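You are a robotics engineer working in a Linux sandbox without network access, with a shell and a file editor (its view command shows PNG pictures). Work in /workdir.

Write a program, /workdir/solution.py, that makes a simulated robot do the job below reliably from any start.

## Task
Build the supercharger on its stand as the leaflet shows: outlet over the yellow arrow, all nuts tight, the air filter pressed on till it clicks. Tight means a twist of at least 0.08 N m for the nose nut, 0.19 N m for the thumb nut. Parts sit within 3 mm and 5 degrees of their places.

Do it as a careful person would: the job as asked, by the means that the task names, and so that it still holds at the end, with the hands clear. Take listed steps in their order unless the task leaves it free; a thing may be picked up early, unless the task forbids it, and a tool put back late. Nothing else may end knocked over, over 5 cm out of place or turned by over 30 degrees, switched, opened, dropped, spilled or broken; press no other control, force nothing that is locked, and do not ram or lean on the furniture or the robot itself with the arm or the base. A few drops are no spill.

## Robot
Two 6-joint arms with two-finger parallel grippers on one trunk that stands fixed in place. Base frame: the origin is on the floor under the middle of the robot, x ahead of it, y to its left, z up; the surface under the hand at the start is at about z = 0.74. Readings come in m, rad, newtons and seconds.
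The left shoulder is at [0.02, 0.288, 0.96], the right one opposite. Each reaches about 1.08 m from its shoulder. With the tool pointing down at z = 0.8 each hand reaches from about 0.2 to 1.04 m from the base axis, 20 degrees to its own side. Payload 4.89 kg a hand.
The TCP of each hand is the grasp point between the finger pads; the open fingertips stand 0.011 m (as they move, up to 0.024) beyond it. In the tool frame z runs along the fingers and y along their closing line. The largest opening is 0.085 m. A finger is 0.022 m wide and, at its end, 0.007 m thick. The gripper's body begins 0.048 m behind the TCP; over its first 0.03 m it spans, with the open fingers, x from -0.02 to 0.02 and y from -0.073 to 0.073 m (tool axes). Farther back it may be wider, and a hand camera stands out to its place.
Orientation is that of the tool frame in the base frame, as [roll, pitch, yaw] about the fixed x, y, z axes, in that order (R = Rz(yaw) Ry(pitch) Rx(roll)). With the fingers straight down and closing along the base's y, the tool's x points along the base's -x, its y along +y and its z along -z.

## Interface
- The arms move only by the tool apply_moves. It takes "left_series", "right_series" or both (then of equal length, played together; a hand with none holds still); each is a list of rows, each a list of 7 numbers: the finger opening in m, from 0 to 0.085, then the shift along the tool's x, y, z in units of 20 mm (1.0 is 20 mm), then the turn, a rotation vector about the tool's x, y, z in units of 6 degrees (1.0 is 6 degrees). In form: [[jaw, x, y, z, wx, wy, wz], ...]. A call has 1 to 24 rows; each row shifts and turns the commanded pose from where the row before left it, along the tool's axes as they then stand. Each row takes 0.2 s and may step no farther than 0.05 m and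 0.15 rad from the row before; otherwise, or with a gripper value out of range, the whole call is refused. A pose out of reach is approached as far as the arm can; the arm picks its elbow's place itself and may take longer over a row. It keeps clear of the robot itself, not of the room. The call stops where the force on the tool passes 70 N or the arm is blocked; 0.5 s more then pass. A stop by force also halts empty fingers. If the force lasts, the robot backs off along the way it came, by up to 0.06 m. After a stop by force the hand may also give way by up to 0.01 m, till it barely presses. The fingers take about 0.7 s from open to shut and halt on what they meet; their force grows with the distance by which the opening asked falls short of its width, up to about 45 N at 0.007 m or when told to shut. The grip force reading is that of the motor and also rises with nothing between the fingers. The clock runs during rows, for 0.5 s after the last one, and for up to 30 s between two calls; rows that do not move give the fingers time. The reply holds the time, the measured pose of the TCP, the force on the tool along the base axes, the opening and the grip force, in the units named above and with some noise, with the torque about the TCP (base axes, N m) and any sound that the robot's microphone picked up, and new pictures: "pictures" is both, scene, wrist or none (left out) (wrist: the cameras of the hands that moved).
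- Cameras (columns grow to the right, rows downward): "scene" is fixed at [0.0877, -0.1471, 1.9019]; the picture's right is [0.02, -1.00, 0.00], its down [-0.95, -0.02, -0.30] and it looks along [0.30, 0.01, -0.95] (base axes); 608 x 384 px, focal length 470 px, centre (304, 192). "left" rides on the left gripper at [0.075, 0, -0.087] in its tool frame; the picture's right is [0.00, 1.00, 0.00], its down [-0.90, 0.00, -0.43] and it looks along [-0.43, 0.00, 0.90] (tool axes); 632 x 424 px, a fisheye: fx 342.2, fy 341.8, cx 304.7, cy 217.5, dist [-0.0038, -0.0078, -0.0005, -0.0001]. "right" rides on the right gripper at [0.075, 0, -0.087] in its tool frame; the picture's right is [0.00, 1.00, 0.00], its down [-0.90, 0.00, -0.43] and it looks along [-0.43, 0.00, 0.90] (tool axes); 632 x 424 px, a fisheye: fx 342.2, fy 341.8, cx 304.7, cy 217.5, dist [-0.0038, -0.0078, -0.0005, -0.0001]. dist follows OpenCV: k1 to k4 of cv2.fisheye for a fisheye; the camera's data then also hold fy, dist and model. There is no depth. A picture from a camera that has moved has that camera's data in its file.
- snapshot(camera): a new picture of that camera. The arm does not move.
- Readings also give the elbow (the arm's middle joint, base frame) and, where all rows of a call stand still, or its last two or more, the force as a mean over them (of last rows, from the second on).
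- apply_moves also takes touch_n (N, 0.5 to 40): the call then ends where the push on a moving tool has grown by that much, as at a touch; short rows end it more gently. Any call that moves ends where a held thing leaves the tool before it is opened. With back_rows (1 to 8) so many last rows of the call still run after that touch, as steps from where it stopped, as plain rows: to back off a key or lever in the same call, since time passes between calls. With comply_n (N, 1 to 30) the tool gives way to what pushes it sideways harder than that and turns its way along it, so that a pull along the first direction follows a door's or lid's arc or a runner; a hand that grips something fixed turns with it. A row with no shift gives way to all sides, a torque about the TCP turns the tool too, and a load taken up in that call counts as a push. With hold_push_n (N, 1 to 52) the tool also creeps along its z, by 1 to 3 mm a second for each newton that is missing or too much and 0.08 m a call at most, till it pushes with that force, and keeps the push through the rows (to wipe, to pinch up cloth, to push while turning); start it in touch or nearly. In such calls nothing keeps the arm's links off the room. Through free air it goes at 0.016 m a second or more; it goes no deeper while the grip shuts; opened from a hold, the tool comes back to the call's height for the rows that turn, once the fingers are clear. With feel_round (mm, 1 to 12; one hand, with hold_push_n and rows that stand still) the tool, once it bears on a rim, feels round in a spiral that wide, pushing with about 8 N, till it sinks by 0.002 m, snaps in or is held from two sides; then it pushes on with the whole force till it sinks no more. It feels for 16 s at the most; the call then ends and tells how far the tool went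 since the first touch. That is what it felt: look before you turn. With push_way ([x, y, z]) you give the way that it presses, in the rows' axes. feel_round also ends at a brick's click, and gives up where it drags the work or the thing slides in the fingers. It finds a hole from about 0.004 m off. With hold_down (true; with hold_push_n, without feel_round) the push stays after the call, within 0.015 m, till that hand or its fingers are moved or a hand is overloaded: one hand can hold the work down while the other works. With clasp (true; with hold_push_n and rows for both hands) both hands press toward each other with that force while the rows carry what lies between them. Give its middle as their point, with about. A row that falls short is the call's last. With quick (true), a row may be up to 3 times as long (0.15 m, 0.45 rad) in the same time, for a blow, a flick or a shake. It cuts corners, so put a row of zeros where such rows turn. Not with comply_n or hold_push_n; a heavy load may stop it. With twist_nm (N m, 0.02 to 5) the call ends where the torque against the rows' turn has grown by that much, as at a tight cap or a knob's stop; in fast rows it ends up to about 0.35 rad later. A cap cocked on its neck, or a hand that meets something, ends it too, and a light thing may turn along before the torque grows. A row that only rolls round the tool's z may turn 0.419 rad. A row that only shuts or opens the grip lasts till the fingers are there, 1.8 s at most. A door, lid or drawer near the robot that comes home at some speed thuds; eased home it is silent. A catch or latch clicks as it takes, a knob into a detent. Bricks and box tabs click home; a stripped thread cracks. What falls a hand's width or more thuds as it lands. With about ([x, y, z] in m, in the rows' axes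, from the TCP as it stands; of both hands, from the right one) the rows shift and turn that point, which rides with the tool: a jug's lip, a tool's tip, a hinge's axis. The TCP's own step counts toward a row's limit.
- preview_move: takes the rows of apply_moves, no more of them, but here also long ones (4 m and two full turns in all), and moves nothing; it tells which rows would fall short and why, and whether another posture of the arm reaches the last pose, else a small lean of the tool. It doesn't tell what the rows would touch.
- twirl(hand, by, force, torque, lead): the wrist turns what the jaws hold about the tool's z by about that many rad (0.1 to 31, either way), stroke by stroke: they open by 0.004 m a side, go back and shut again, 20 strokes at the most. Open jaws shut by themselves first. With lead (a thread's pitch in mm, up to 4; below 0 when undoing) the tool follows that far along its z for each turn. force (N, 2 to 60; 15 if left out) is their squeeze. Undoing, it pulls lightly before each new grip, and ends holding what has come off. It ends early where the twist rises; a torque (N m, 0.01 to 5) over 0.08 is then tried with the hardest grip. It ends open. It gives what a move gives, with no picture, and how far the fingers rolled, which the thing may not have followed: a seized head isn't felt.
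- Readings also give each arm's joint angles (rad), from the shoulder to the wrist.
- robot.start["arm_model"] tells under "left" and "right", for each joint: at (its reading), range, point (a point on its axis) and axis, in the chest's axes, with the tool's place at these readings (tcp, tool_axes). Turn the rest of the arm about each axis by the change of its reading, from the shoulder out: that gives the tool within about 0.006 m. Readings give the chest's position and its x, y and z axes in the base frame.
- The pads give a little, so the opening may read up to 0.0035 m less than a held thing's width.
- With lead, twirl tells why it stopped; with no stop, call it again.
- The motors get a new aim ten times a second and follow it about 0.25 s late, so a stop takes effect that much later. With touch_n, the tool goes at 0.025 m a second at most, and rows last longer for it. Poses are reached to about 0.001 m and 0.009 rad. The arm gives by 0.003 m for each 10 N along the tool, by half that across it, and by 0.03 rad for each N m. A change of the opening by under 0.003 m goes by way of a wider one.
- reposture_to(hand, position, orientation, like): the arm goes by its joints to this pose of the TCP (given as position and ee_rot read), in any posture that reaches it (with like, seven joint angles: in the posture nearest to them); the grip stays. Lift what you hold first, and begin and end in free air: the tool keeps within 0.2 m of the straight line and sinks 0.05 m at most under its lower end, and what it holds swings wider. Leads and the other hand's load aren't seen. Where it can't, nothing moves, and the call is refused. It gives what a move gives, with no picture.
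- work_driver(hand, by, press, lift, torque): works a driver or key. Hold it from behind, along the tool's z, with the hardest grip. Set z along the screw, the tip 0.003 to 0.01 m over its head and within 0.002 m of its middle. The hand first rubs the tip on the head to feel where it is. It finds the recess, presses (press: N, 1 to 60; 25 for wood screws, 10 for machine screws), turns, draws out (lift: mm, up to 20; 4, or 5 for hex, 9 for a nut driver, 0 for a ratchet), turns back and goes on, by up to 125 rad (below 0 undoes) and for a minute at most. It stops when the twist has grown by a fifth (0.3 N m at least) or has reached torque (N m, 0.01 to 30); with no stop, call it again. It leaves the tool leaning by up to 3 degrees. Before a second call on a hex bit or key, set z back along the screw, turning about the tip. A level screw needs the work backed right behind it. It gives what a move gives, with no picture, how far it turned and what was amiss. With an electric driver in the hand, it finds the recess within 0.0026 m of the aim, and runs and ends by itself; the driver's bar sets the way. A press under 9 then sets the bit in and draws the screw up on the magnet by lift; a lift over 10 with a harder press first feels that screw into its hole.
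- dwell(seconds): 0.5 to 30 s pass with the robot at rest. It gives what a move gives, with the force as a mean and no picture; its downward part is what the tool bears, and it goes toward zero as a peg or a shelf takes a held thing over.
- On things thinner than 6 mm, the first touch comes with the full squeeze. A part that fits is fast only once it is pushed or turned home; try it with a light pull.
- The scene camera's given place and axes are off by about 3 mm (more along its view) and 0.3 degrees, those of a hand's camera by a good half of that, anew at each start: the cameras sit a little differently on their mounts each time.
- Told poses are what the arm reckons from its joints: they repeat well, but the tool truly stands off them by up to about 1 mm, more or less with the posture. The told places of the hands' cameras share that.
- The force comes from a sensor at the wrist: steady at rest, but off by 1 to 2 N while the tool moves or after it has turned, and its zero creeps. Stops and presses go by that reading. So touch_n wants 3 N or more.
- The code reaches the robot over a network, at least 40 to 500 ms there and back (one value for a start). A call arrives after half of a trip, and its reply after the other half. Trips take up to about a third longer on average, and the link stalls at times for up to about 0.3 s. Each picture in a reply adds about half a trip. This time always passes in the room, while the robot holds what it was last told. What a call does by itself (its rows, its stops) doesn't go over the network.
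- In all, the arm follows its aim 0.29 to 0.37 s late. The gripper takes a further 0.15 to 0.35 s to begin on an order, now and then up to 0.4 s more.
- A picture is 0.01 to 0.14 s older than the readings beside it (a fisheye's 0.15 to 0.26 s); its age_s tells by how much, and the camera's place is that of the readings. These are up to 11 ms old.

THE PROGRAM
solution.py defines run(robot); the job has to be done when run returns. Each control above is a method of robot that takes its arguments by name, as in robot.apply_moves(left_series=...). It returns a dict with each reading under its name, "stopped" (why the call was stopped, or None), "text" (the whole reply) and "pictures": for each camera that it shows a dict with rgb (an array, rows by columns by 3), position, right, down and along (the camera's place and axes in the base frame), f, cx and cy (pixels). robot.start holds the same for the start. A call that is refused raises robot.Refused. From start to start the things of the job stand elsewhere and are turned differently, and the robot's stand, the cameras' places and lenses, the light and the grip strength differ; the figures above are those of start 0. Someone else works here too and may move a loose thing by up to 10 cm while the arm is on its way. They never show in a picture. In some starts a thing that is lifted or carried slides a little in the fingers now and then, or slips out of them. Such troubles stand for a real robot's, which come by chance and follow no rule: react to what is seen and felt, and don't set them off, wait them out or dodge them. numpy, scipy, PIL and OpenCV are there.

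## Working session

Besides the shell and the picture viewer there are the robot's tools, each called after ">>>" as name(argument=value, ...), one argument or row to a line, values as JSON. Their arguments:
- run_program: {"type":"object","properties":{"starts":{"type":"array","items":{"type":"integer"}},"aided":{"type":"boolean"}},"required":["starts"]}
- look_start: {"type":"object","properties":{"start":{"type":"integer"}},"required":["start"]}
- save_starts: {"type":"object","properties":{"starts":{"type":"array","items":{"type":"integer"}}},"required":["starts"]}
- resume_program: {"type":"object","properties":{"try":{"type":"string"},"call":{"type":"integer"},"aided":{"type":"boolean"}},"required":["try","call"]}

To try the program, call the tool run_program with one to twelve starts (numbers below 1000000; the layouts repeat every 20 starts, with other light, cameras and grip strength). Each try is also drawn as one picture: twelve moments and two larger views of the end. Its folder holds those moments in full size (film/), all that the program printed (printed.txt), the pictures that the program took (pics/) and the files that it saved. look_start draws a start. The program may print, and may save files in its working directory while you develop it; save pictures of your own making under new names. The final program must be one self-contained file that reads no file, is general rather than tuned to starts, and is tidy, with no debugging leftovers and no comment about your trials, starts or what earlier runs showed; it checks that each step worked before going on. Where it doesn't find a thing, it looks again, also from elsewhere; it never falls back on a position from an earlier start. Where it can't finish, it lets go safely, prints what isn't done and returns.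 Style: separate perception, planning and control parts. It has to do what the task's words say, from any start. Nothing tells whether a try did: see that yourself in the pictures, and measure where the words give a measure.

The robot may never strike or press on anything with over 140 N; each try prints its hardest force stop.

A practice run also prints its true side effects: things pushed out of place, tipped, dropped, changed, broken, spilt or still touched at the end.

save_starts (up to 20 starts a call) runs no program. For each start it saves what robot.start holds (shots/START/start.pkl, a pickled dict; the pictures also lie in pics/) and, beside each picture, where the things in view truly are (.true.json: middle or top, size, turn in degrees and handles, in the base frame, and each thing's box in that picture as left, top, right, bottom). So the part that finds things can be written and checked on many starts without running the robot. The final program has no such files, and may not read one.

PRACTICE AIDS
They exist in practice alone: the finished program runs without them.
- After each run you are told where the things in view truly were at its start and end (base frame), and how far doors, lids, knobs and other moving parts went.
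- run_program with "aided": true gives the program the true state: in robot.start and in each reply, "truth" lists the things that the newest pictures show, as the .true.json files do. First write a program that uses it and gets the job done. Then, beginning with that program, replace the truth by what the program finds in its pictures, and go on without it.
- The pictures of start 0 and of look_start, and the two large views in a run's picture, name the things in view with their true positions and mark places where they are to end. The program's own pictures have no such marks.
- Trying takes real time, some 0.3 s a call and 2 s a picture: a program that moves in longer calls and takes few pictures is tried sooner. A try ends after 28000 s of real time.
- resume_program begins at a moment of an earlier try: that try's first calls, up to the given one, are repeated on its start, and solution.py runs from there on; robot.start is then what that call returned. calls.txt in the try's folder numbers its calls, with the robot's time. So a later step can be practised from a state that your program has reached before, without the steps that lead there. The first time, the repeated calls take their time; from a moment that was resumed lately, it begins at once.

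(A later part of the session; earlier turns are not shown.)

>>> run_program(
  starts=[19,3,6,11,15,16,18,10,0,7,12,14],
  aided=true,
)

```text
start 19: the program ran to its end; ended at 161 s after 78 calls; force stops 0; side effects: none; picture: runs/022_start19/film.png
truly, at the start (base frame, m): rotor middle [0.925, 0.165, 0.822], turned -90.0 degrees; stator middle [0.81, 0.186, 0.765], turned -97.0 degrees; cooling jacket middle [0.702, 0.184, 0.769], turned -84.0 degrees; long spacer middle [0.886, 0.106, 0.767], turned 61.0 degrees; long spacer middle [0.86, -0.069, 0.777], turned 21.0 degrees; long spacer middle [1.116, 0.284, 0.767], turned -143.0 degrees; long spacer middle [0.987, 0.251, 0.767], turned 156.0 degrees; back plate middle [0.743, 0.368, 0.749], turned 83.0 degrees; sealed bearing middle [0.612, 0.276, 0.746], turned 127.0 degrees; seal ring middle [0.637, 0.077, 0.748], turned -153.0 degrees; shaft collar middle [0.88, 0.122, 0.745], turned 33.0 degrees; compressor wheel middle [0.648, -0.011, 0.753], turned -87.0 degrees; volute middle [0.819, -0.347, 0.775], turned 85.0 degrees; outlet coupler middle [0.69, -0.16, 0.763], turned 90.0 degrees; nose nut middle [0.636, -0.328, 0.75], turned 113.0 degrees; thumb nut middle [0.615, -0.122, 0.748], turned 134.0 degrees
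truly, at the end (base frame, m): rotor middle [0.84, 0.0, 0.814], turned -91.0 degrees; stator middle [0.81, 0.186, 0.765], turned -97.0 degrees; cooling jacket middle [0.702, 0.184, 0.769], turned -84.0 degrees; long spacer middle [0.886, 0.106, 0.767], turned 61.0 degrees; long spacer middle [0.86, -0.069, 0.777], turned 21.0 degrees; long spacer middle [1.116, 0.284, 0.767], turned -143.0 degrees; long spacer middle [0.987, 0.251, 0.767], turned 156.0 degrees; back plate middle [0.743, 0.368, 0.749], turned 83.0 degrees; sealed bearing middle [0.612, 0.276, 0.746], turned 127.0 degrees; seal ring middle [0.637, 0.077, 0.748], turned -153.0 degrees; shaft collar middle [0.88, 0.122, 0.745], turned 33.0 degrees; compressor wheel middle [0.648, -0.011, 0.753], turned -87.0 degrees; volute middle [0.819, -0.347, 0.775], turned 85.0 degrees; outlet coupler middle [0.69, -0.16, 0.763], turned 90.0 degrees; nose nut middle [0.636, -0.328, 0.75], turned 113.0 degrees; thumb nut middle [0.615, -0.122, 0.748], turned 134.0 degrees
54 rotor: it slipped out of the fingers
68 rotor: no way to take it to its place
70 rotor: no way to take it to its place
72 rotor: no way to take it to its place
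74 rotor: no way to take it to its place
76 Stopped: the rotor could not be fitted. Not done: rotor, stator, cooling jacket, spacer, spacer, spacer, spacer, back plate, bearing, seal ring, shaft collar, compressor wheel, nose nut, volute, thumb nut, thumb nut, thumb nut, thumb nut, outlet coupler, air filter.

start 3: the program ran to its end; ended at 367 s after 188 calls; force stops 0; side effects: none; picture: runs/022_start3/film.png
truly, at the start (base frame, m): rotor middle [0.625, 0.065, 0.822], turned -90.0 degrees; stator middle [0.693, 0.221, 0.765], turned 107.0 degrees; cooling jacket middle [0.665, -0.147, 0.769], turned -5.0 degrees; long spacer middle [0.676, -0.005, 0.767], turned 110.0 degrees; long spacer middle [0.773, 0.228, 0.767], turned -98.0 degrees; long spacer middle [0.571, -0.06, 0.777], turned 27.0 degrees; long spacer middle [0.492, -0.117, 0.777], turned 177.0 degrees; back plate middle [0.473, 0.204, 0.749], turned -37.0 degrees; sealed bearing middle [0.321, -0.004, 0.746], turned -168.0 degrees; seal ring middle [0.414, 0.04, 0.748], turned -103.0 degrees; shaft collar middle [0.327, 0.281, 0.745], turned 31.0 degrees; compressor wheel middle [0.403, -0.177, 0.753], turned -11.0 degrees; volute middle [0.573, -0.461, 0.775], turned -26.0 degrees; outlet coupler middle [0.39, -0.26, 0.763], turned 90.0 degrees; nose nut middle [0.509, -0.231, 0.75], turned -158.0 degrees; thumb nut middle [0.39, -0.347, 0.748], turned 25.0 degrees
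truly, at the end (base frame, m): rotor middle [0.54, -0.1, 0.814], turned -93.0 degrees; stator middle [0.54, -0.1, 0.785], turned 60.0 degrees; cooling jacket middle [0.54, -0.1, 0.792], turned 27.0 degrees; long spacer middle [0.54, -0.029, 0.793], turned 114.0 degrees; long spacer middle [0.611, -0.1, 0.793], turned -116.0 degrees; long spacer middle [0.571, -0.06, 0.777], turned 27.0 degrees; long spacer middle [0.492, -0.117, 0.777], turned 177.0 degrees; back plate middle [0.473, 0.204, 0.749], turned -37.0 degrees; sealed bearing middle [0.321, -0.004, 0.746], turned -168.0 degrees; seal ring middle [0.414, 0.04, 0.748], turned -103.0 degrees; shaft collar middle [0.327, 0.281, 0.745], turned 31.0 degrees; compressor wheel middle [0.403, -0.177, 0.753], turned -11.0 degrees; volute middle [0.573, -0.461, 0.775], turned -26.0 degrees; outlet coupler middle [0.39, -0.26, 0.763], turned 90.0 degrees; nose nut middle [0.509, -0.231, 0.75], turned -158.0 degrees; thumb nut middle [0.39, -0.347, 0.748], turned 25.0 degrees
176 spacer: no way to take it to its place
178 spacer: no way to take it to its place
180 spacer: no way to take it to its place
182 spacer: no way to take it to its place
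184 spacer: no way to take it to its place
186 Stopped: the spacer could not be fitted. Not done: spacer, spacer, back plate, bearing, seal ring, shaft collar, compressor wheel, nose nut, volute, thumb nut, thumb nut, thumb nut, thumb nut, outlet coupler, air filter.

start 6: the program ran to its end; ended at 1299 s after 834 calls; force stops 0; side effects: none; picture: runs/022_start6/film.png
truly, at the start (base frame, m): rotor middle [0.525, 0.115, 0.822], turned -90.0 degrees; stator middle [0.426, 0.117, 0.765], turned 68.0 degrees; cooling jacket middle [0.319, 0.223, 0.769], turned 175.0 degrees; long spacer middle [0.671, 0.35, 0.767], turned 129.0 degrees; long spacer middle [0.367, 0.156, 0.767], turned -140.0 degrees; long spacer middle [0.309, -0.025, 0.767], turned 89.0 degrees; long spacer middle [0.317, -0.055, 0.746], turned -116.0 degrees; back plate middle [0.365, 0.41, 0.749], turned 86.0 degrees; sealed bearing middle [0.314, 0.018, 0.746], turned 111.0 degrees; seal ring middle [0.232, 0.049, 0.748], turned -135.0 degrees; shaft collar middle [0.3, 0.113, 0.745], turned 66.0 degrees; compressor wheel middle [0.272, -0.099, 0.753], turned -57.0 degrees; volute middle [0.539, -0.432, 0.775], turned -163.0 degrees; outlet coupler middle [0.29, -0.21, 0.763], turned 90.0 degrees; nose nut middle [0.572, -0.088, 0.75], turned 84.0 degrees; thumb nut middle [0.363, -0.293, 0.748], turned 84.0 degrees
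truly, at the end (base frame, m): rotor middle [0.44, -0.05, 0.814], turned -94.0 degrees; cooling jacket middle [0.44, -0.05, 0.792], turned 147.0 degrees; long spacer middle [0.511, -0.05, 0.793], turned 93.0 degrees; long spacer middle [0.44, 0.021, 0.793], turned -142.0 degrees; long spacer middle [0.369, -0.05, 0.793], turned 87.0 degrees; long spacer middle [0.44, -0.121, 0.793], turned 125.0 degrees; back plate middle [0.44, -0.05, 0.83], turned 0.0 degrees; sealed bearing middle [0.44, -0.05, 0.833], turned 73.0 degrees; seal ring middle [0.44, -0.05, 0.837], turned -135.0 degrees; shaft collar middle [0.44, -0.05, 0.844], turned 68.0 degrees; compressor wheel middle [0.44, -0.05, 0.862], turned -46.0 degrees; volute middle [0.44, -0.066, 0.864], turned -90.0 degrees; outlet coupler middle [0.394, -0.148, 0.847], turned -180.0 degrees; thumb nut middle [0.511, -0.05, 0.873], turned 76.0 degrees; thumb nut middle [0.369, -0.05, 0.873], turned -79.0 degrees; thumb nut middle [0.44, 0.021, 0.873], turned -10.0 degrees

start 11: the program ran to its end; ended at 398 s after 229 calls; force stops 0; side effects: none; picture: runs/022_start11/film.png
truly, at the start (base frame, m): rotor middle [0.575, 0.065, 0.822], turned -90.0 degrees; stator middle [0.497, 0.045, 0.765], turned -124.0 degrees; cooling jacket middle [0.388, 0.059, 0.769], turned 178.0 degrees; long spacer middle [0.55, 0.294, 0.767], turned 136.0 degrees; long spacer middle [0.342, 0.129, 0.767], turned 128.0 degrees; long spacer middle [0.452, -0.162, 0.777], turned -144.0 degrees; long spacer middle [0.508, -0.047, 0.777], turned -158.0 degrees; back plate middle [0.405, 0.264, 0.749], turned 71.0 degrees; sealed bearing middle [0.318, 0.078, 0.746], turned -140.0 degrees; seal ring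 middle [0.336, -0.058, 0.748], turned -81.0 degrees; shaft collar middle [0.381, -0.136, 0.745], turned -161.0 degrees; compressor wheel middle [0.314, -0.139, 0.753], turned 89.0 degrees; volute middle [0.534, -0.432, 0.775], turned -80.0 degrees; outlet coupler middle [0.34, -0.26, 0.763], turned 90.0 degrees; nose nut middle [0.253, -0.181, 0.75], turned -179.0 degrees; thumb nut middle [0.624, -0.101, 0.748], turned 117.0 degrees
truly, at the end (base frame, m): rotor middle [0.49, -0.1, 0.814], turned -89.0 degrees; stator middle [0.49, -0.1, 0.785], turned 156.0 degrees; cooling jacket middle [0.49, -0.1, 0.792], turned 164.0 degrees; long spacer middle [0.561, -0.1, 0.793], turned 107.0 degrees; long spacer middle [0.49, -0.029, 0.793], turned 124.0 degrees; long spacer middle [0.452, -0.162, 0.777], turned -144.0 degrees; long spacer middle [0.508, -0.047, 0.777], turned -158.0 degrees; back plate middle [0.405, 0.264, 0.749], turned 71.0 degrees; sealed bearing middle [0.318, 0.078, 0.746], turned -140.0 degrees; seal ring middle [0.336, -0.058, 0.748], turned -81.0 degrees; shaft collar middle [0.381, -0.136, 0.745], turned -161.0 degrees; compressor wheel middle [0.314, -0.139, 0.753], turned 89.0 degrees; volute middle [0.534, -0.432, 0.775], turned -80.0 degrees; outlet coupler middle [0.34, -0.26, 0.763], turned 90.0 degrees; nose nut middle [0.253, -0.181, 0.75], turned -179.0 degrees; thumb nut middle [0.624, -0.101, 0.748], turned 117.0 degrees
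187 spacer: it is no longer where it was
193 spacer: it is no longer where it was
205 spacer: it is no longer where it was
215 spacer: it is no longer where it was
225 spacer: it is no longer where it was
227 Stopped: the spacer could not be fitted. Not done: spacer, spacer, back plate, bearing, seal ring, shaft collar, compressor wheel, nose nut, volute, thumb nut, thumb nut, thumb nut, thumb nut, outlet coupler, air filter.

start 15: the program ran to its end; ended at 370 s after 214 calls; force stops 0; side effects: none; picture: runs/022_start15/film.png
truly, at the start (base frame, m): rotor middle [0.675, 0.115, 0.822], turned -90.0 degrees; stator middle [0.736, 0.287, 0.765], turned -127.0 degrees; cooling jacket middle [0.5, 0.098, 0.769], turned -79.0 degrees; long spacer middle [0.611, 0.074, 0.746], turned 7.0 degrees; long spacer middle [0.708, -0.044, 0.767], turned -57.0 degrees; long spacer middle [0.558, 0.002, 0.777], turned 92.0 degrees; long spacer middle [0.611, -0.128, 0.777], turned -59.0 degrees; back plate middle [0.54, 0.262, 0.749], turned -49.0 degrees; sealed bearing middle [0.385, 0.214, 0.746], turned 84.0 degrees; seal ring middle [0.367, 0.034, 0.748], turned 109.0 degrees; shaft collar middle [0.437, 0.022, 0.745], turned 102.0 degrees; compressor wheel middle [0.402, -0.066, 0.753], turned 79.0 degrees; volute middle [0.661, -0.392, 0.775], turned -150.0 degrees; outlet coupler middle [0.44, -0.21, 0.763], turned 90.0 degrees; nose nut middle [0.418, -0.375, 0.75], turned 161.0 degrees; thumb nut middle [0.467, -0.292, 0.748], turned 90.0 degrees
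truly, at the end (base frame, m): rotor middle [0.59, -0.05, 0.814], turned -91.0 degrees; stator middle [0.59, -0.05, 0.785], turned -168.0 degrees; cooling jacket middle [0.59, -0.05, 0.792], turned -107.0 degrees; long spacer middle [0.519, -0.05, 0.793], turned -97.0 degrees; long spacer middle [0.661, -0.05, 0.793], turned -55.0 degrees; long spacer middle [0.59, 0.021, 0.793], turned 93.0 degrees; long spacer middle [0.611, -0.128, 0.777], turned -59.0 degrees; back plate middle [0.54, 0.262, 0.749], turned -49.0 degrees; sealed bearing middle [0.385, 0.214, 0.746], turned 84.0 degrees; seal ring middle [0.367, 0.034, 0.748], turned 109.0 degrees; shaft collar middle [0.437, 0.022, 0.745], turned 102.0 degrees; compressor wheel middle [0.402, -0.066, 0.753], turned 79.0 degrees; volute middle [0.661, -0.392, 0.775], turned -150.0 degrees; outlet coupler middle [0.44, -0.21, 0.763], turned 90.0 degrees; nose nut middle [0.418, -0.375, 0.75], turned 161.0 degrees; thumb nut middle [0.467, -0.292, 0.748], turned 90.0 degrees
143 spacer: it is no longer where it was
202 spacer: no way to take it to its place
204 spacer: no way to take it to its place
206 spacer: no way to take it to its place
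208 spacer: no way to take it to its place
210 spacer: no way to take it to its place
212 Stopped: the spacer could not be fitted. Not done: spacer, back plate, bearing, seal ring, shaft collar, compressor wheel, nose nut, volute, thumb nut, thumb nut, thumb nut, thumb nut, outlet coupler, air filter.

start 16: the program ran to its end; ended at 206 s after 145 calls; force stops 0; side effects: none; picture: runs/022_start16/film.png
truly, at the start (base frame, m): rotor middle [0.575, 0.065, 0.822], turned -90.0 degrees; stator middle [0.652, 0.286, 0.765], turned -137.0 degrees; cooling jacket middle [0.302, 0.035, 0.769], turned -98.0 degrees; long spacer middle [0.513, 0.053, 0.767], turned -137.0 degrees; long spacer middle [0.318, 0.142, 0.767], turned 99.0 degrees; long spacer middle [0.629, 0.219, 0.746], turned 99.0 degrees; long spacer middle [0.646, -0.038, 0.767], turned -114.0 degrees; back plate middle [0.43, 0.352, 0.749], turned 166.0 degrees; sealed bearing middle [0.45, 0.072, 0.746], turned 8.0 degrees; seal ring middle [0.311, -0.079, 0.748], turned 80.0 degrees; shaft collar middle [0.387, 0.142, 0.745], turned -114.0 degrees; compressor wheel middle [0.41, -0.243, 0.753], turned -176.0 degrees; volute middle [0.539, -0.382, 0.775], turned -91.0 degrees; outlet coupler middle [0.34, -0.26, 0.763], turned 90.0 degrees; nose nut middle [0.374, -0.153, 0.75], turned 164.0 degrees; thumb nut middle [0.299, -0.369, 0.748], turned 4.0 degrees
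truly, at the end (base frame, m): rotor middle [0.485, -0.099, 0.821], turned -117.0 degrees; stator middle [0.652, 0.286, 0.765], turned -137.0 degrees; cooling jacket middle [0.302, 0.035, 0.769], turned -98.0 degrees; long spacer middle [0.513, 0.053, 0.767], turned -137.0 degrees; long spacer middle [0.318, 0.142, 0.767], turned 99.0 degrees; long spacer middle [0.629, 0.219, 0.746], turned 99.0 degrees; long spacer middle [0.646, -0.038, 0.767], turned -114.0 degrees; back plate middle [0.43, 0.352, 0.749], turned 166.0 degrees; sealed bearing middle [0.45, 0.072, 0.746], turned 8.0 degrees; seal ring middle [0.311, -0.079, 0.748], turned 80.0 degrees; shaft collar middle [0.387, 0.142, 0.745], turned -114.0 degrees; compressor wheel middle [0.41, -0.243, 0.753], turned -176.0 degrees; volute middle [0.539, -0.382, 0.775], turned -91.0 degrees; outlet coupler middle [0.34, -0.26, 0.763], turned 90.0 degrees; nose nut middle [0.374, -0.153, 0.75], turned 164.0 degrees; thumb nut middle [0.299, -0.369, 0.748], turned 4.0 degrees
85 rotor: it fell off
99 rotor: the fingers did not get hold of it
113 rotor: the fingers did not get hold of it
129 rotor: the fingers did not get hold of it
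141 rotor: the fingers did not get hold of it
143 Stopped: the rotor could not be fitted. Not done: rotor, stator, cooling jacket, spacer, spacer, spacer, spacer, back plate, bearing, seal ring, shaft collar, compressor wheel, nose nut, volute, thumb nut, thumb nut, thumb nut, thumb nut, outlet coupler, air filter.

start 18: the program ran to its end; ended at 519 s after 321 calls; force stops 0; side effects: none; picture: runs/022_start18/film.png
truly, at the start (base frame, m): rotor middle [0.625, 0.265, 0.822], turned -90.0 degrees; stator middle [0.486, 0.299, 0.765], turned -90.0 degrees; cooling jacket middle [0.693, 0.52, 0.769], turned -47.0 degrees; long spacer middle [0.552, 0.36, 0.767], turned -116.0 degrees; long spacer middle [0.72, 0.131, 0.767], turned -96.0 degrees; long spacer middle [0.572, 0.226, 0.746], turned 151.0 degrees; long spacer middle [0.619, 0.158, 0.777], turned 15.0 degrees; back plate middle [0.368, 0.5, 0.749], turned -113.0 degrees; sealed bearing middle [0.408, 0.327, 0.746], turned -57.0 degrees; seal ring middle [0.345, 0.258, 0.748], turned 101.0 degrees; shaft collar middle [0.703, 0.391, 0.745], turned -121.0 degrees; compressor wheel middle [0.369, 0.042, 0.753], turned -26.0 degrees; volute middle [0.596, -0.278, 0.775], turned -66.0 degrees; outlet coupler middle [0.39, -0.06, 0.763], turned 90.0 degrees; nose nut middle [0.682, -0.101, 0.75], turned 50.0 degrees; thumb nut middle [0.385, -0.199, 0.748], turned -147.0 degrees
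truly, at the end (base frame, m): rotor middle [0.54, 0.1, 0.814], turned -93.0 degrees; stator middle [0.54, 0.1, 0.785], turned -154.0 degrees; cooling jacket middle [0.54, 0.1, 0.792], turned -106.0 degrees; long spacer middle [0.606, 0.142, 0.756], turned 17.0 degrees; long spacer middle [0.611, 0.1, 0.793], turned -90.0 degrees; long spacer middle [0.469, 0.1, 0.793], turned 128.0 degrees; long spacer middle [0.54, 0.171, 0.793], turned -145.0 degrees; back plate middle [0.368, 0.5, 0.749], turned -113.0 degrees; sealed bearing middle [0.408, 0.327, 0.746], turned -57.0 degrees; seal ring middle [0.345, 0.258, 0.748], turned 101.0 degrees; shaft collar middle [0.703, 0.391, 0.745], turned -121.0 degrees; compressor wheel middle [0.369, 0.042, 0.753], turned -26.0 degrees; volute middle [0.596, -0.278, 0.775], turned -66.0 degrees; outlet coupler middle [0.39, -0.06, 0.763], turned 90.0 degrees; nose nut middle [0.682, -0.101, 0.75], turned 50.0 degrees; thumb nut middle [0.385, -0.199, 0.748], turned -147.0 degrees
71 stator: it is no longer where it was
77 stator: it is no longer where it was
167 spacer: it fell off
227 spacer: the fingers met something on the way in
266 spacer: the fingers met something on the way in
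279 spacer: the fingers met something on the way in
292 spacer: the fingers met something on the way in
304 spacer: the fingers met something on the way in
317 spacer: the fingers met something on the way in
319 Stopped: the spacer could not be fitted. Not done: spacer, back plate, bearing, seal ring, shaft collar, compressor wheel, nose nut, volute, thumb nut, thumb nut, thumb nut, thumb nut, outlet coupler, air filter.

start 10: the program ran to its end; ended at 1365 s after 814 calls; force stops 0; side effects: none; picture: runs/022_start10/film.png
truly, at the start (base frame, m): rotor middle [0.725, 0.215, 0.822], turned -90.0 degrees; stator middle [0.644, 0.173, 0.765], turned 140.0 degrees; cooling jacket middle [0.554, 0.239, 0.769], turned -113.0 degrees; long spacer middle [0.493, 0.06, 0.767], turned 179.0 degrees; long spacer middle [0.784, 0.019, 0.767], turned -23.0 degrees; long spacer middle [0.661, 0.001, 0.777], turned -155.0 degrees; long spacer middle [0.697, 0.009, 0.777], turned -178.0 degrees; back plate middle [0.611, 0.482, 0.749], turned -85.0 degrees; sealed bearing middle [0.642, 0.274, 0.746], turned 147.0 degrees; seal ring middle [0.474, 0.123, 0.748], turned 150.0 degrees; shaft collar middle [0.568, 0.307, 0.745], turned -100.0 degrees; compressor wheel middle [0.452, -0.021, 0.753], turned -73.0 degrees; volute middle [0.677, -0.275, 0.775], turned -58.0 degrees; outlet coupler middle [0.49, -0.11, 0.763], turned 90.0 degrees; nose nut middle [0.441, 0.044, 0.75], turned 60.0 degrees; thumb nut middle [0.571, -0.097, 0.748], turned 20.0 degrees
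truly, at the end (base frame, m): cooling jacket middle [0.64, 0.05, 0.792], turned -163.0 degrees; long spacer middle [0.711, 0.05, 0.793], turned 180.0 degrees; long spacer middle [0.64, 0.121, 0.793], turned -61.0 degrees; long spacer middle [0.64, -0.021, 0.793], turned -84.0 degrees; long spacer middle [0.569, 0.05, 0.793], turned 87.0 degrees; back plate middle [0.64, 0.05, 0.83], turned -180.0 degrees; seal ring middle [0.64, 0.05, 0.837], turned 120.0 degrees; compressor wheel middle [0.64, 0.05, 0.862], turned -73.0 degrees; volute middle [0.64, 0.035, 0.864], turned -90.0 degrees; outlet coupler middle [0.594, -0.048, 0.847], turned -178.0 degrees; nose nut middle [0.64, 0.05, 0.885], turned 71.0 degrees; thumb nut middle [0.64, -0.021, 0.873], turned 44.0 degrees; thumb nut middle [0.711, 0.05, 0.873], turned 130.0 degrees; thumb nut middle [0.569, 0.05, 0.873], turned 157.0 degrees; thumb nut middle [0.64, 0.121, 0.873], turned -155.0 degrees; air filter middle [0.64, 0.05, 0.914], turned -72.0 degrees
79 stator: it slipped out of the fingers

start 0: the program ran to its end; ended at 1422 s after 810 calls; force stops 0; side effects: none; picture: runs/022_start0/film.png
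truly, at the start (base frame, m): rotor middle [0.625, 0.065, 0.822], turned -90.0 degrees; stator middle [0.559, 0.045, 0.765], turned -83.0 degrees; cooling jacket middle [0.378, 0.038, 0.769], turned -128.0 degrees; long spacer middle [0.345, 0.116, 0.767], turned -9.0 degrees; long spacer middle [0.644, -0.063, 0.767], turned 67.0 degrees; long spacer middle [0.713, 0.185, 0.767], turned 77.0 degrees; long spacer middle [0.652, -0.169, 0.767], turned -32.0 degrees; back plate middle [0.506, 0.22, 0.749], turned -40.0 degrees; sealed bearing middle [0.318, 0.185, 0.746], turned -165.0 degrees; seal ring middle [0.477, -0.266, 0.748], turned 110.0 degrees; shaft collar middle [0.407, -0.04, 0.745], turned 133.0 degrees; compressor wheel middle [0.351, -0.184, 0.753], turned 76.0 degrees; volute middle [0.617, -0.467, 0.775], turned 86.0 degrees; outlet coupler middle [0.39, -0.26, 0.763], turned 90.0 degrees; nose nut middle [0.362, -0.349, 0.75], turned 134.0 degrees; thumb nut middle [0.421, -0.346, 0.748], turned -38.0 degrees
truly, at the end (base frame, m): cooling jacket middle [0.54, -0.1, 0.792], turned -146.0 degrees; long spacer middle [0.54, -0.029, 0.793], turned -8.0 degrees; long spacer middle [0.54, -0.171, 0.793], turned 67.0 degrees; long spacer middle [0.611, -0.1, 0.793], turned 65.0 degrees; long spacer middle [0.469, -0.1, 0.793], turned -63.0 degrees; back plate middle [0.54, -0.1, 0.83], turned -90.0 degrees; volute middle [0.54, -0.116, 0.864], turned -90.0 degrees; outlet coupler middle [0.493, -0.199, 0.847], turned -1.0 degrees; nose nut middle [0.54, -0.1, 0.885], turned 157.0 degrees; thumb nut middle [0.54, -0.029, 0.873], turned 26.0 degrees; thumb nut middle [0.54, -0.171, 0.873], turned 53.0 degrees; thumb nut middle [0.611, -0.1,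 0.873], turned 65.0 degrees; thumb nut middle [0.469, -0.1, 0.873], turned 71.0 degrees; air filter middle [0.54, -0.1, 0.915], turned 28.0 degrees
767 air filter: it is no longer where it was

start 7: the program ran to its end; ended at 561 s after 314 calls; force stops 0; side effects: none; picture: runs/022_start7/film.png
truly, at the start (base frame, m): rotor middle [0.675, 0.115, 0.822], turned -90.0 degrees; stator middle [0.571, 0.097, 0.765], turned -88.0 degrees; cooling jacket middle [0.475, 0.087, 0.769], turned -77.0 degrees; long spacer middle [0.766, 0.347, 0.767], turned 63.0 degrees; long spacer middle [0.721, -0.043, 0.767], turned 119.0 degrees; long spacer middle [0.741, -0.002, 0.767], turned 62.0 degrees; long spacer middle [0.696, 0.224, 0.775], turned 87.0 degrees; back plate middle [0.54, 0.283, 0.749], turned -55.0 degrees; sealed bearing middle [0.376, 0.318, 0.746], turned 34.0 degrees; seal ring middle [0.411, -0.004, 0.748], turned 158.0 degrees; shaft collar middle [0.725, 0.133, 0.745], turned 104.0 degrees; compressor wheel middle [0.44, -0.098, 0.753], turned -11.0 degrees; volute middle [0.642, -0.376, 0.775], turned -12.0 degrees; outlet coupler middle [0.44, -0.21, 0.763], turned 90.0 degrees; nose nut middle [0.725, -0.182, 0.75], turned -62.0 degrees; thumb nut middle [0.491, -0.413, 0.748], turned -6.0 degrees
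truly, at the end (base frame, m): rotor middle [0.59, -0.05, 0.814], turned -92.0 degrees; cooling jacket middle [0.59, -0.05, 0.792], turned -93.0 degrees; long spacer middle [0.661, -0.05, 0.793], turned 39.0 degrees; long spacer middle [0.59, -0.121, 0.793], turned 125.0 degrees; long spacer middle [0.519, -0.05, 0.793], turned 64.0 degrees; long spacer middle [0.59, 0.021, 0.793], turned 34.0 degrees; back plate middle [0.591, -0.05, 0.83], turned -90.0 degrees; sealed bearing middle [0.376, 0.318, 0.746], turned 34.0 degrees; seal ring middle [0.411, -0.004, 0.748], turned 158.0 degrees; shaft collar middle [0.725, 0.133, 0.745], turned 104.0 degrees; compressor wheel middle [0.44, -0.098, 0.753], turned -11.0 degrees; volute middle [0.642, -0.376, 0.775], turned -12.0 degrees; outlet coupler middle [0.44, -0.21, 0.763], turned 90.0 degrees; nose nut middle [0.725, -0.182, 0.75], turned -62.0 degrees; thumb nut middle [0.491, -0.413, 0.748], turned -6.0 degrees; thumb nut middle [0.382, -0.165, 0.748], turned 138.0 degrees
254 bearing: it is not to be seen
268 bearing: it is not to be seen
282 bearing: it is not to be seen
296 bearing: it is not to be seen
310 bearing: it is not to be seen
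312 Stopped: the bearing could not be fitted. Not done: bearing, seal ring, shaft collar, compressor wheel, nose nut, volute, thumb nut, thumb nut, thumb nut, thumb nut, outlet coupler, air filter.

start 12: the program ran to its end; ended at 1656 s after 814 calls; force stops 0; side effects: none; picture: runs/022_start12/film.png
truly, at the start (base frame, m): rotor middle [0.725, 0.215, 0.822], turned -90.0 degrees; stator middle [0.716, 0.471, 0.765], turned 77.0 degrees; cooling jacket middle [0.561, 0.191, 0.769], turned -90.0 degrees; long spacer middle [0.871, 0.292, 0.767], turned -60.0 degrees; long spacer middle [0.701, 0.125, 0.777], turned 171.0 degrees; long spacer middle [0.502, 0.257, 0.767], turned -73.0 degrees; long spacer middle [0.585, 0.263, 0.767], turned -101.0 degrees; back plate middle [0.534, 0.438, 0.749], turned -22.0 degrees; sealed bearing middle [0.451, 0.25, 0.746], turned -2.0 degrees; seal ring middle [0.769, 0.086, 0.748], turned -90.0 degrees; shaft collar middle [0.491, 0.108, 0.745], turned -119.0 degrees; compressor wheel middle [0.434, -0.219, 0.753], turned 56.0 degrees; volute middle [0.653, -0.283, 0.775], turned -97.0 degrees; outlet coupler middle [0.49, -0.11, 0.763], turned 90.0 degrees; nose nut middle [0.642, 0.206, 0.75], turned 153.0 degrees; thumb nut middle [0.525, -0.303, 0.748], turned 26.0 degrees
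truly, at the end (base frame, m): cooling jacket middle [0.64, 0.05, 0.792], turned -121.0 degrees; long spacer middle [0.711, 0.05, 0.793], turned -89.0 degrees; long spacer middle [0.64, -0.021, 0.793], turned -172.0 degrees; long spacer middle [0.569, 0.05, 0.793], turned -100.0 degrees; long spacer middle [0.64, 0.121, 0.793], turned -144.0 degrees; back plate middle [0.64, 0.05, 0.83], turned -90.0 degrees; volute middle [0.64, 0.035, 0.864], turned -90.0 degrees; outlet coupler middle [0.594, -0.048, 0.847], turned 4.0 degrees; nose nut middle [0.64, 0.05, 0.885], turned -178.0 degrees; thumb nut middle [0.64, 0.121, 0.873], turned 74.0 degrees; thumb nut middle [0.569, 0.05, 0.873], turned 105.0 degrees; thumb nut middle [0.711, 0.05, 0.873], turned -9.0 degrees; thumb nut middle [0.64, -0.021, 0.873], turned -147.0 degrees; air filter middle [0.64, 0.05, 0.914], turned 155.0 degrees
773 air filter: it is no longer where it was

start 14: the program ran to its end; ended at 1290 s after 825 calls; force stops 0; side effects: none; picture: runs/022_start14/film.png
truly, at the start (base frame, m): rotor middle [0.675, 0.215, 0.822], turned -90.0 degrees; stator middle [0.537, 0.179, 0.765], turned -37.0 degrees; cooling jacket middle [0.836, 0.345, 0.769], turned -69.0 degrees; long spacer middle [0.799, 0.203, 0.767], turned 166.0 degrees; long spacer middle [0.665, 0.519, 0.767], turned 41.0 degrees; long spacer middle [0.378, 0.321, 0.767], turned 49.0 degrees; long spacer middle [0.625, -0.034, 0.777], turned -14.0 degrees; back plate middle [0.518, 0.342, 0.749], turned -18.0 degrees; sealed bearing middle [0.376, 0.264, 0.746], turned -77.0 degrees; seal ring middle [0.428, 0.069, 0.748], turned -85.0 degrees; shaft collar middle [0.435, -0.018, 0.745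], turned 155.0 degrees; compressor wheel middle [0.518, -0.093, 0.753], turned -91.0 degrees; volute middle [0.6, -0.296, 0.775], turned 77.0 degrees; outlet coupler middle [0.44, -0.11, 0.763], turned 90.0 degrees; nose nut middle [0.398, -0.193, 0.75], turned -171.0 degrees; thumb nut middle [0.582, -0.132, 0.748], turned 12.0 degrees
truly, at the end (base frame, m): cooling jacket middle [0.59, 0.05, 0.792], turned -114.0 degrees; long spacer middle [0.59, 0.121, 0.793], turned -148.0 degrees; long spacer middle [0.59, -0.021, 0.793], turned 157.0 degrees; long spacer middle [0.661, 0.05, 0.793], turned 37.0 degrees; long spacer middle [0.519, 0.05, 0.793], turned -9.0 degrees; back plate middle [0.59, 0.05, 0.83], turned -90.0 degrees; compressor wheel middle [0.59, 0.05, 0.862], turned -98.0 degrees; volute middle [0.59, 0.035, 0.864], turned -90.0 degrees; outlet coupler middle [0.544, -0.048, 0.847], turned -3.0 degrees; nose nut middle [0.59, 0.05, 0.885], turned -161.0 degrees; thumb nut middle [0.519, 0.05, 0.873], turned 19.0 degrees; thumb nut middle [0.59, 0.121, 0.873], turned 130.0 degrees; thumb nut middle [0.59, -0.021, 0.873], turned 115.0 degrees; thumb nut middle [0.661, 0.05, 0.873], turned -130.0 degrees; air filter middle [0.59, 0.05, 0.915], turned -87.0 degrees
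200 spacer: it fell off
```

```bash
cd /workdir; ls runs | tail -14; cat dev/tr.py
```

```text
020_start2
021_start19
022_start0
022_start10
022_start11
022_start12
022_start14
022_start15
022_start16
022_start18
022_start19
022_start3
022_start6
022_start7
# compact per-step digest of runs: python3 dev/tr.py 020 [-v]
import sys,glob,re
for pat in [a for a in sys.argv[1:] if a[0]!='-']:
  for d in sorted(glob.glob(f'/workdir/runs/{pat}*')):
    try: L=open(d+'/trace.txt').read().split('\n')
    except OSError: continue
    print('##',d.split('/')[-1],[l for l in L if l.startswith('== done')][-1:][0][:34] if any(l.startswith('== done') for l in L) else ''); cur=[]; odd=False; n=0
    for l in L:
        w=l.split()
        if not w: continue
        if w[0].isdigit():
            n=int(w[0])
            if 'heard' in l and 'snap' not in l: cur.append(f'{n}:'+l.split('heard=')[1][:10]); odd=True
            if 'feel_round' in l: cur.append(f'{n}:FR'); odd=True
            if 'REFUSED' in l: cur.append(l[:150]); odd=True
            if 'look<look_at<<listcomp' in l or 'look<look_at<look_over_half' in l and n>40: cur.append('WIDE')
        elif w[0]=='slid': s,e=float(w[-3]),float(w[-1]); cur.append('sl%.1f/%.0f'%(s,e)); odd|=s>e+2.5 and 'rotor' not in l
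        elif w[0]=='seating': cur.append('se%s%s'%(w[-2][1:],w[-1])); odd|=float(w[-2])<.68 or abs(float(w[-1]))>2.2
        elif w[0]=='twist': cur.append('tw'+w[1]); odd|=float(w[1])<.23 and 'nose' not in last or float(w[1])<.12
        elif w[0]=='PRINT': cur.append(f'{n}:"'+' '.join(w[1:])+'"'); odd=True
        elif w[0]=='plan': last=l; pl=w[-10][0]+'t'+w[-6]+'>'+w[-1]
        elif w[0]=='seen_grip':
            v=[[float(x) for x in re.findall(r'-?\d+\.?\d*',g)] for g in re.findall(r'\[(.*?)\]',l)]
            if max(map(abs,v[1]))>1.5 or len(v)>2 and 2.2<max(map(abs,v[2]))<(60 if 'volute' not in l else 0) or w[-1] not in ('0','1','90','89') and len(v)>2 or float(l.split('sup ')[1][:4])<.5: cur.append(f'{n}:grip d{v[1]} s{l.split("sup ")[1][:4]} '+(f'err{v[2]} t{w[-1]}' if len(v)>2 else '')); odd=True
        elif w[0]=='==':
            if w[2]=='0': cur=[]; m=min(int(x[3:]) for x in w[8:]) if len(w)>8 else 0; print('  survey n',len(w)-8,'min',m) if len(w)!=28 or m<22 else 0; continue
            ts=re.findall(r'truth-seat \[(.*?)\]',l); bad=ts and 'volute' not in l and max(abs(float(x)) for x in ts[0].split())>2.6
            if odd or bad or '-v' in sys.argv: print(' ',w[2],last.split()[1][:6],pl,*cur,('SEAT '+ts[0]) if bad else '','@'+w[4])
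            cur=[]; odd=False
    if cur: print('  open:',*cur)
```

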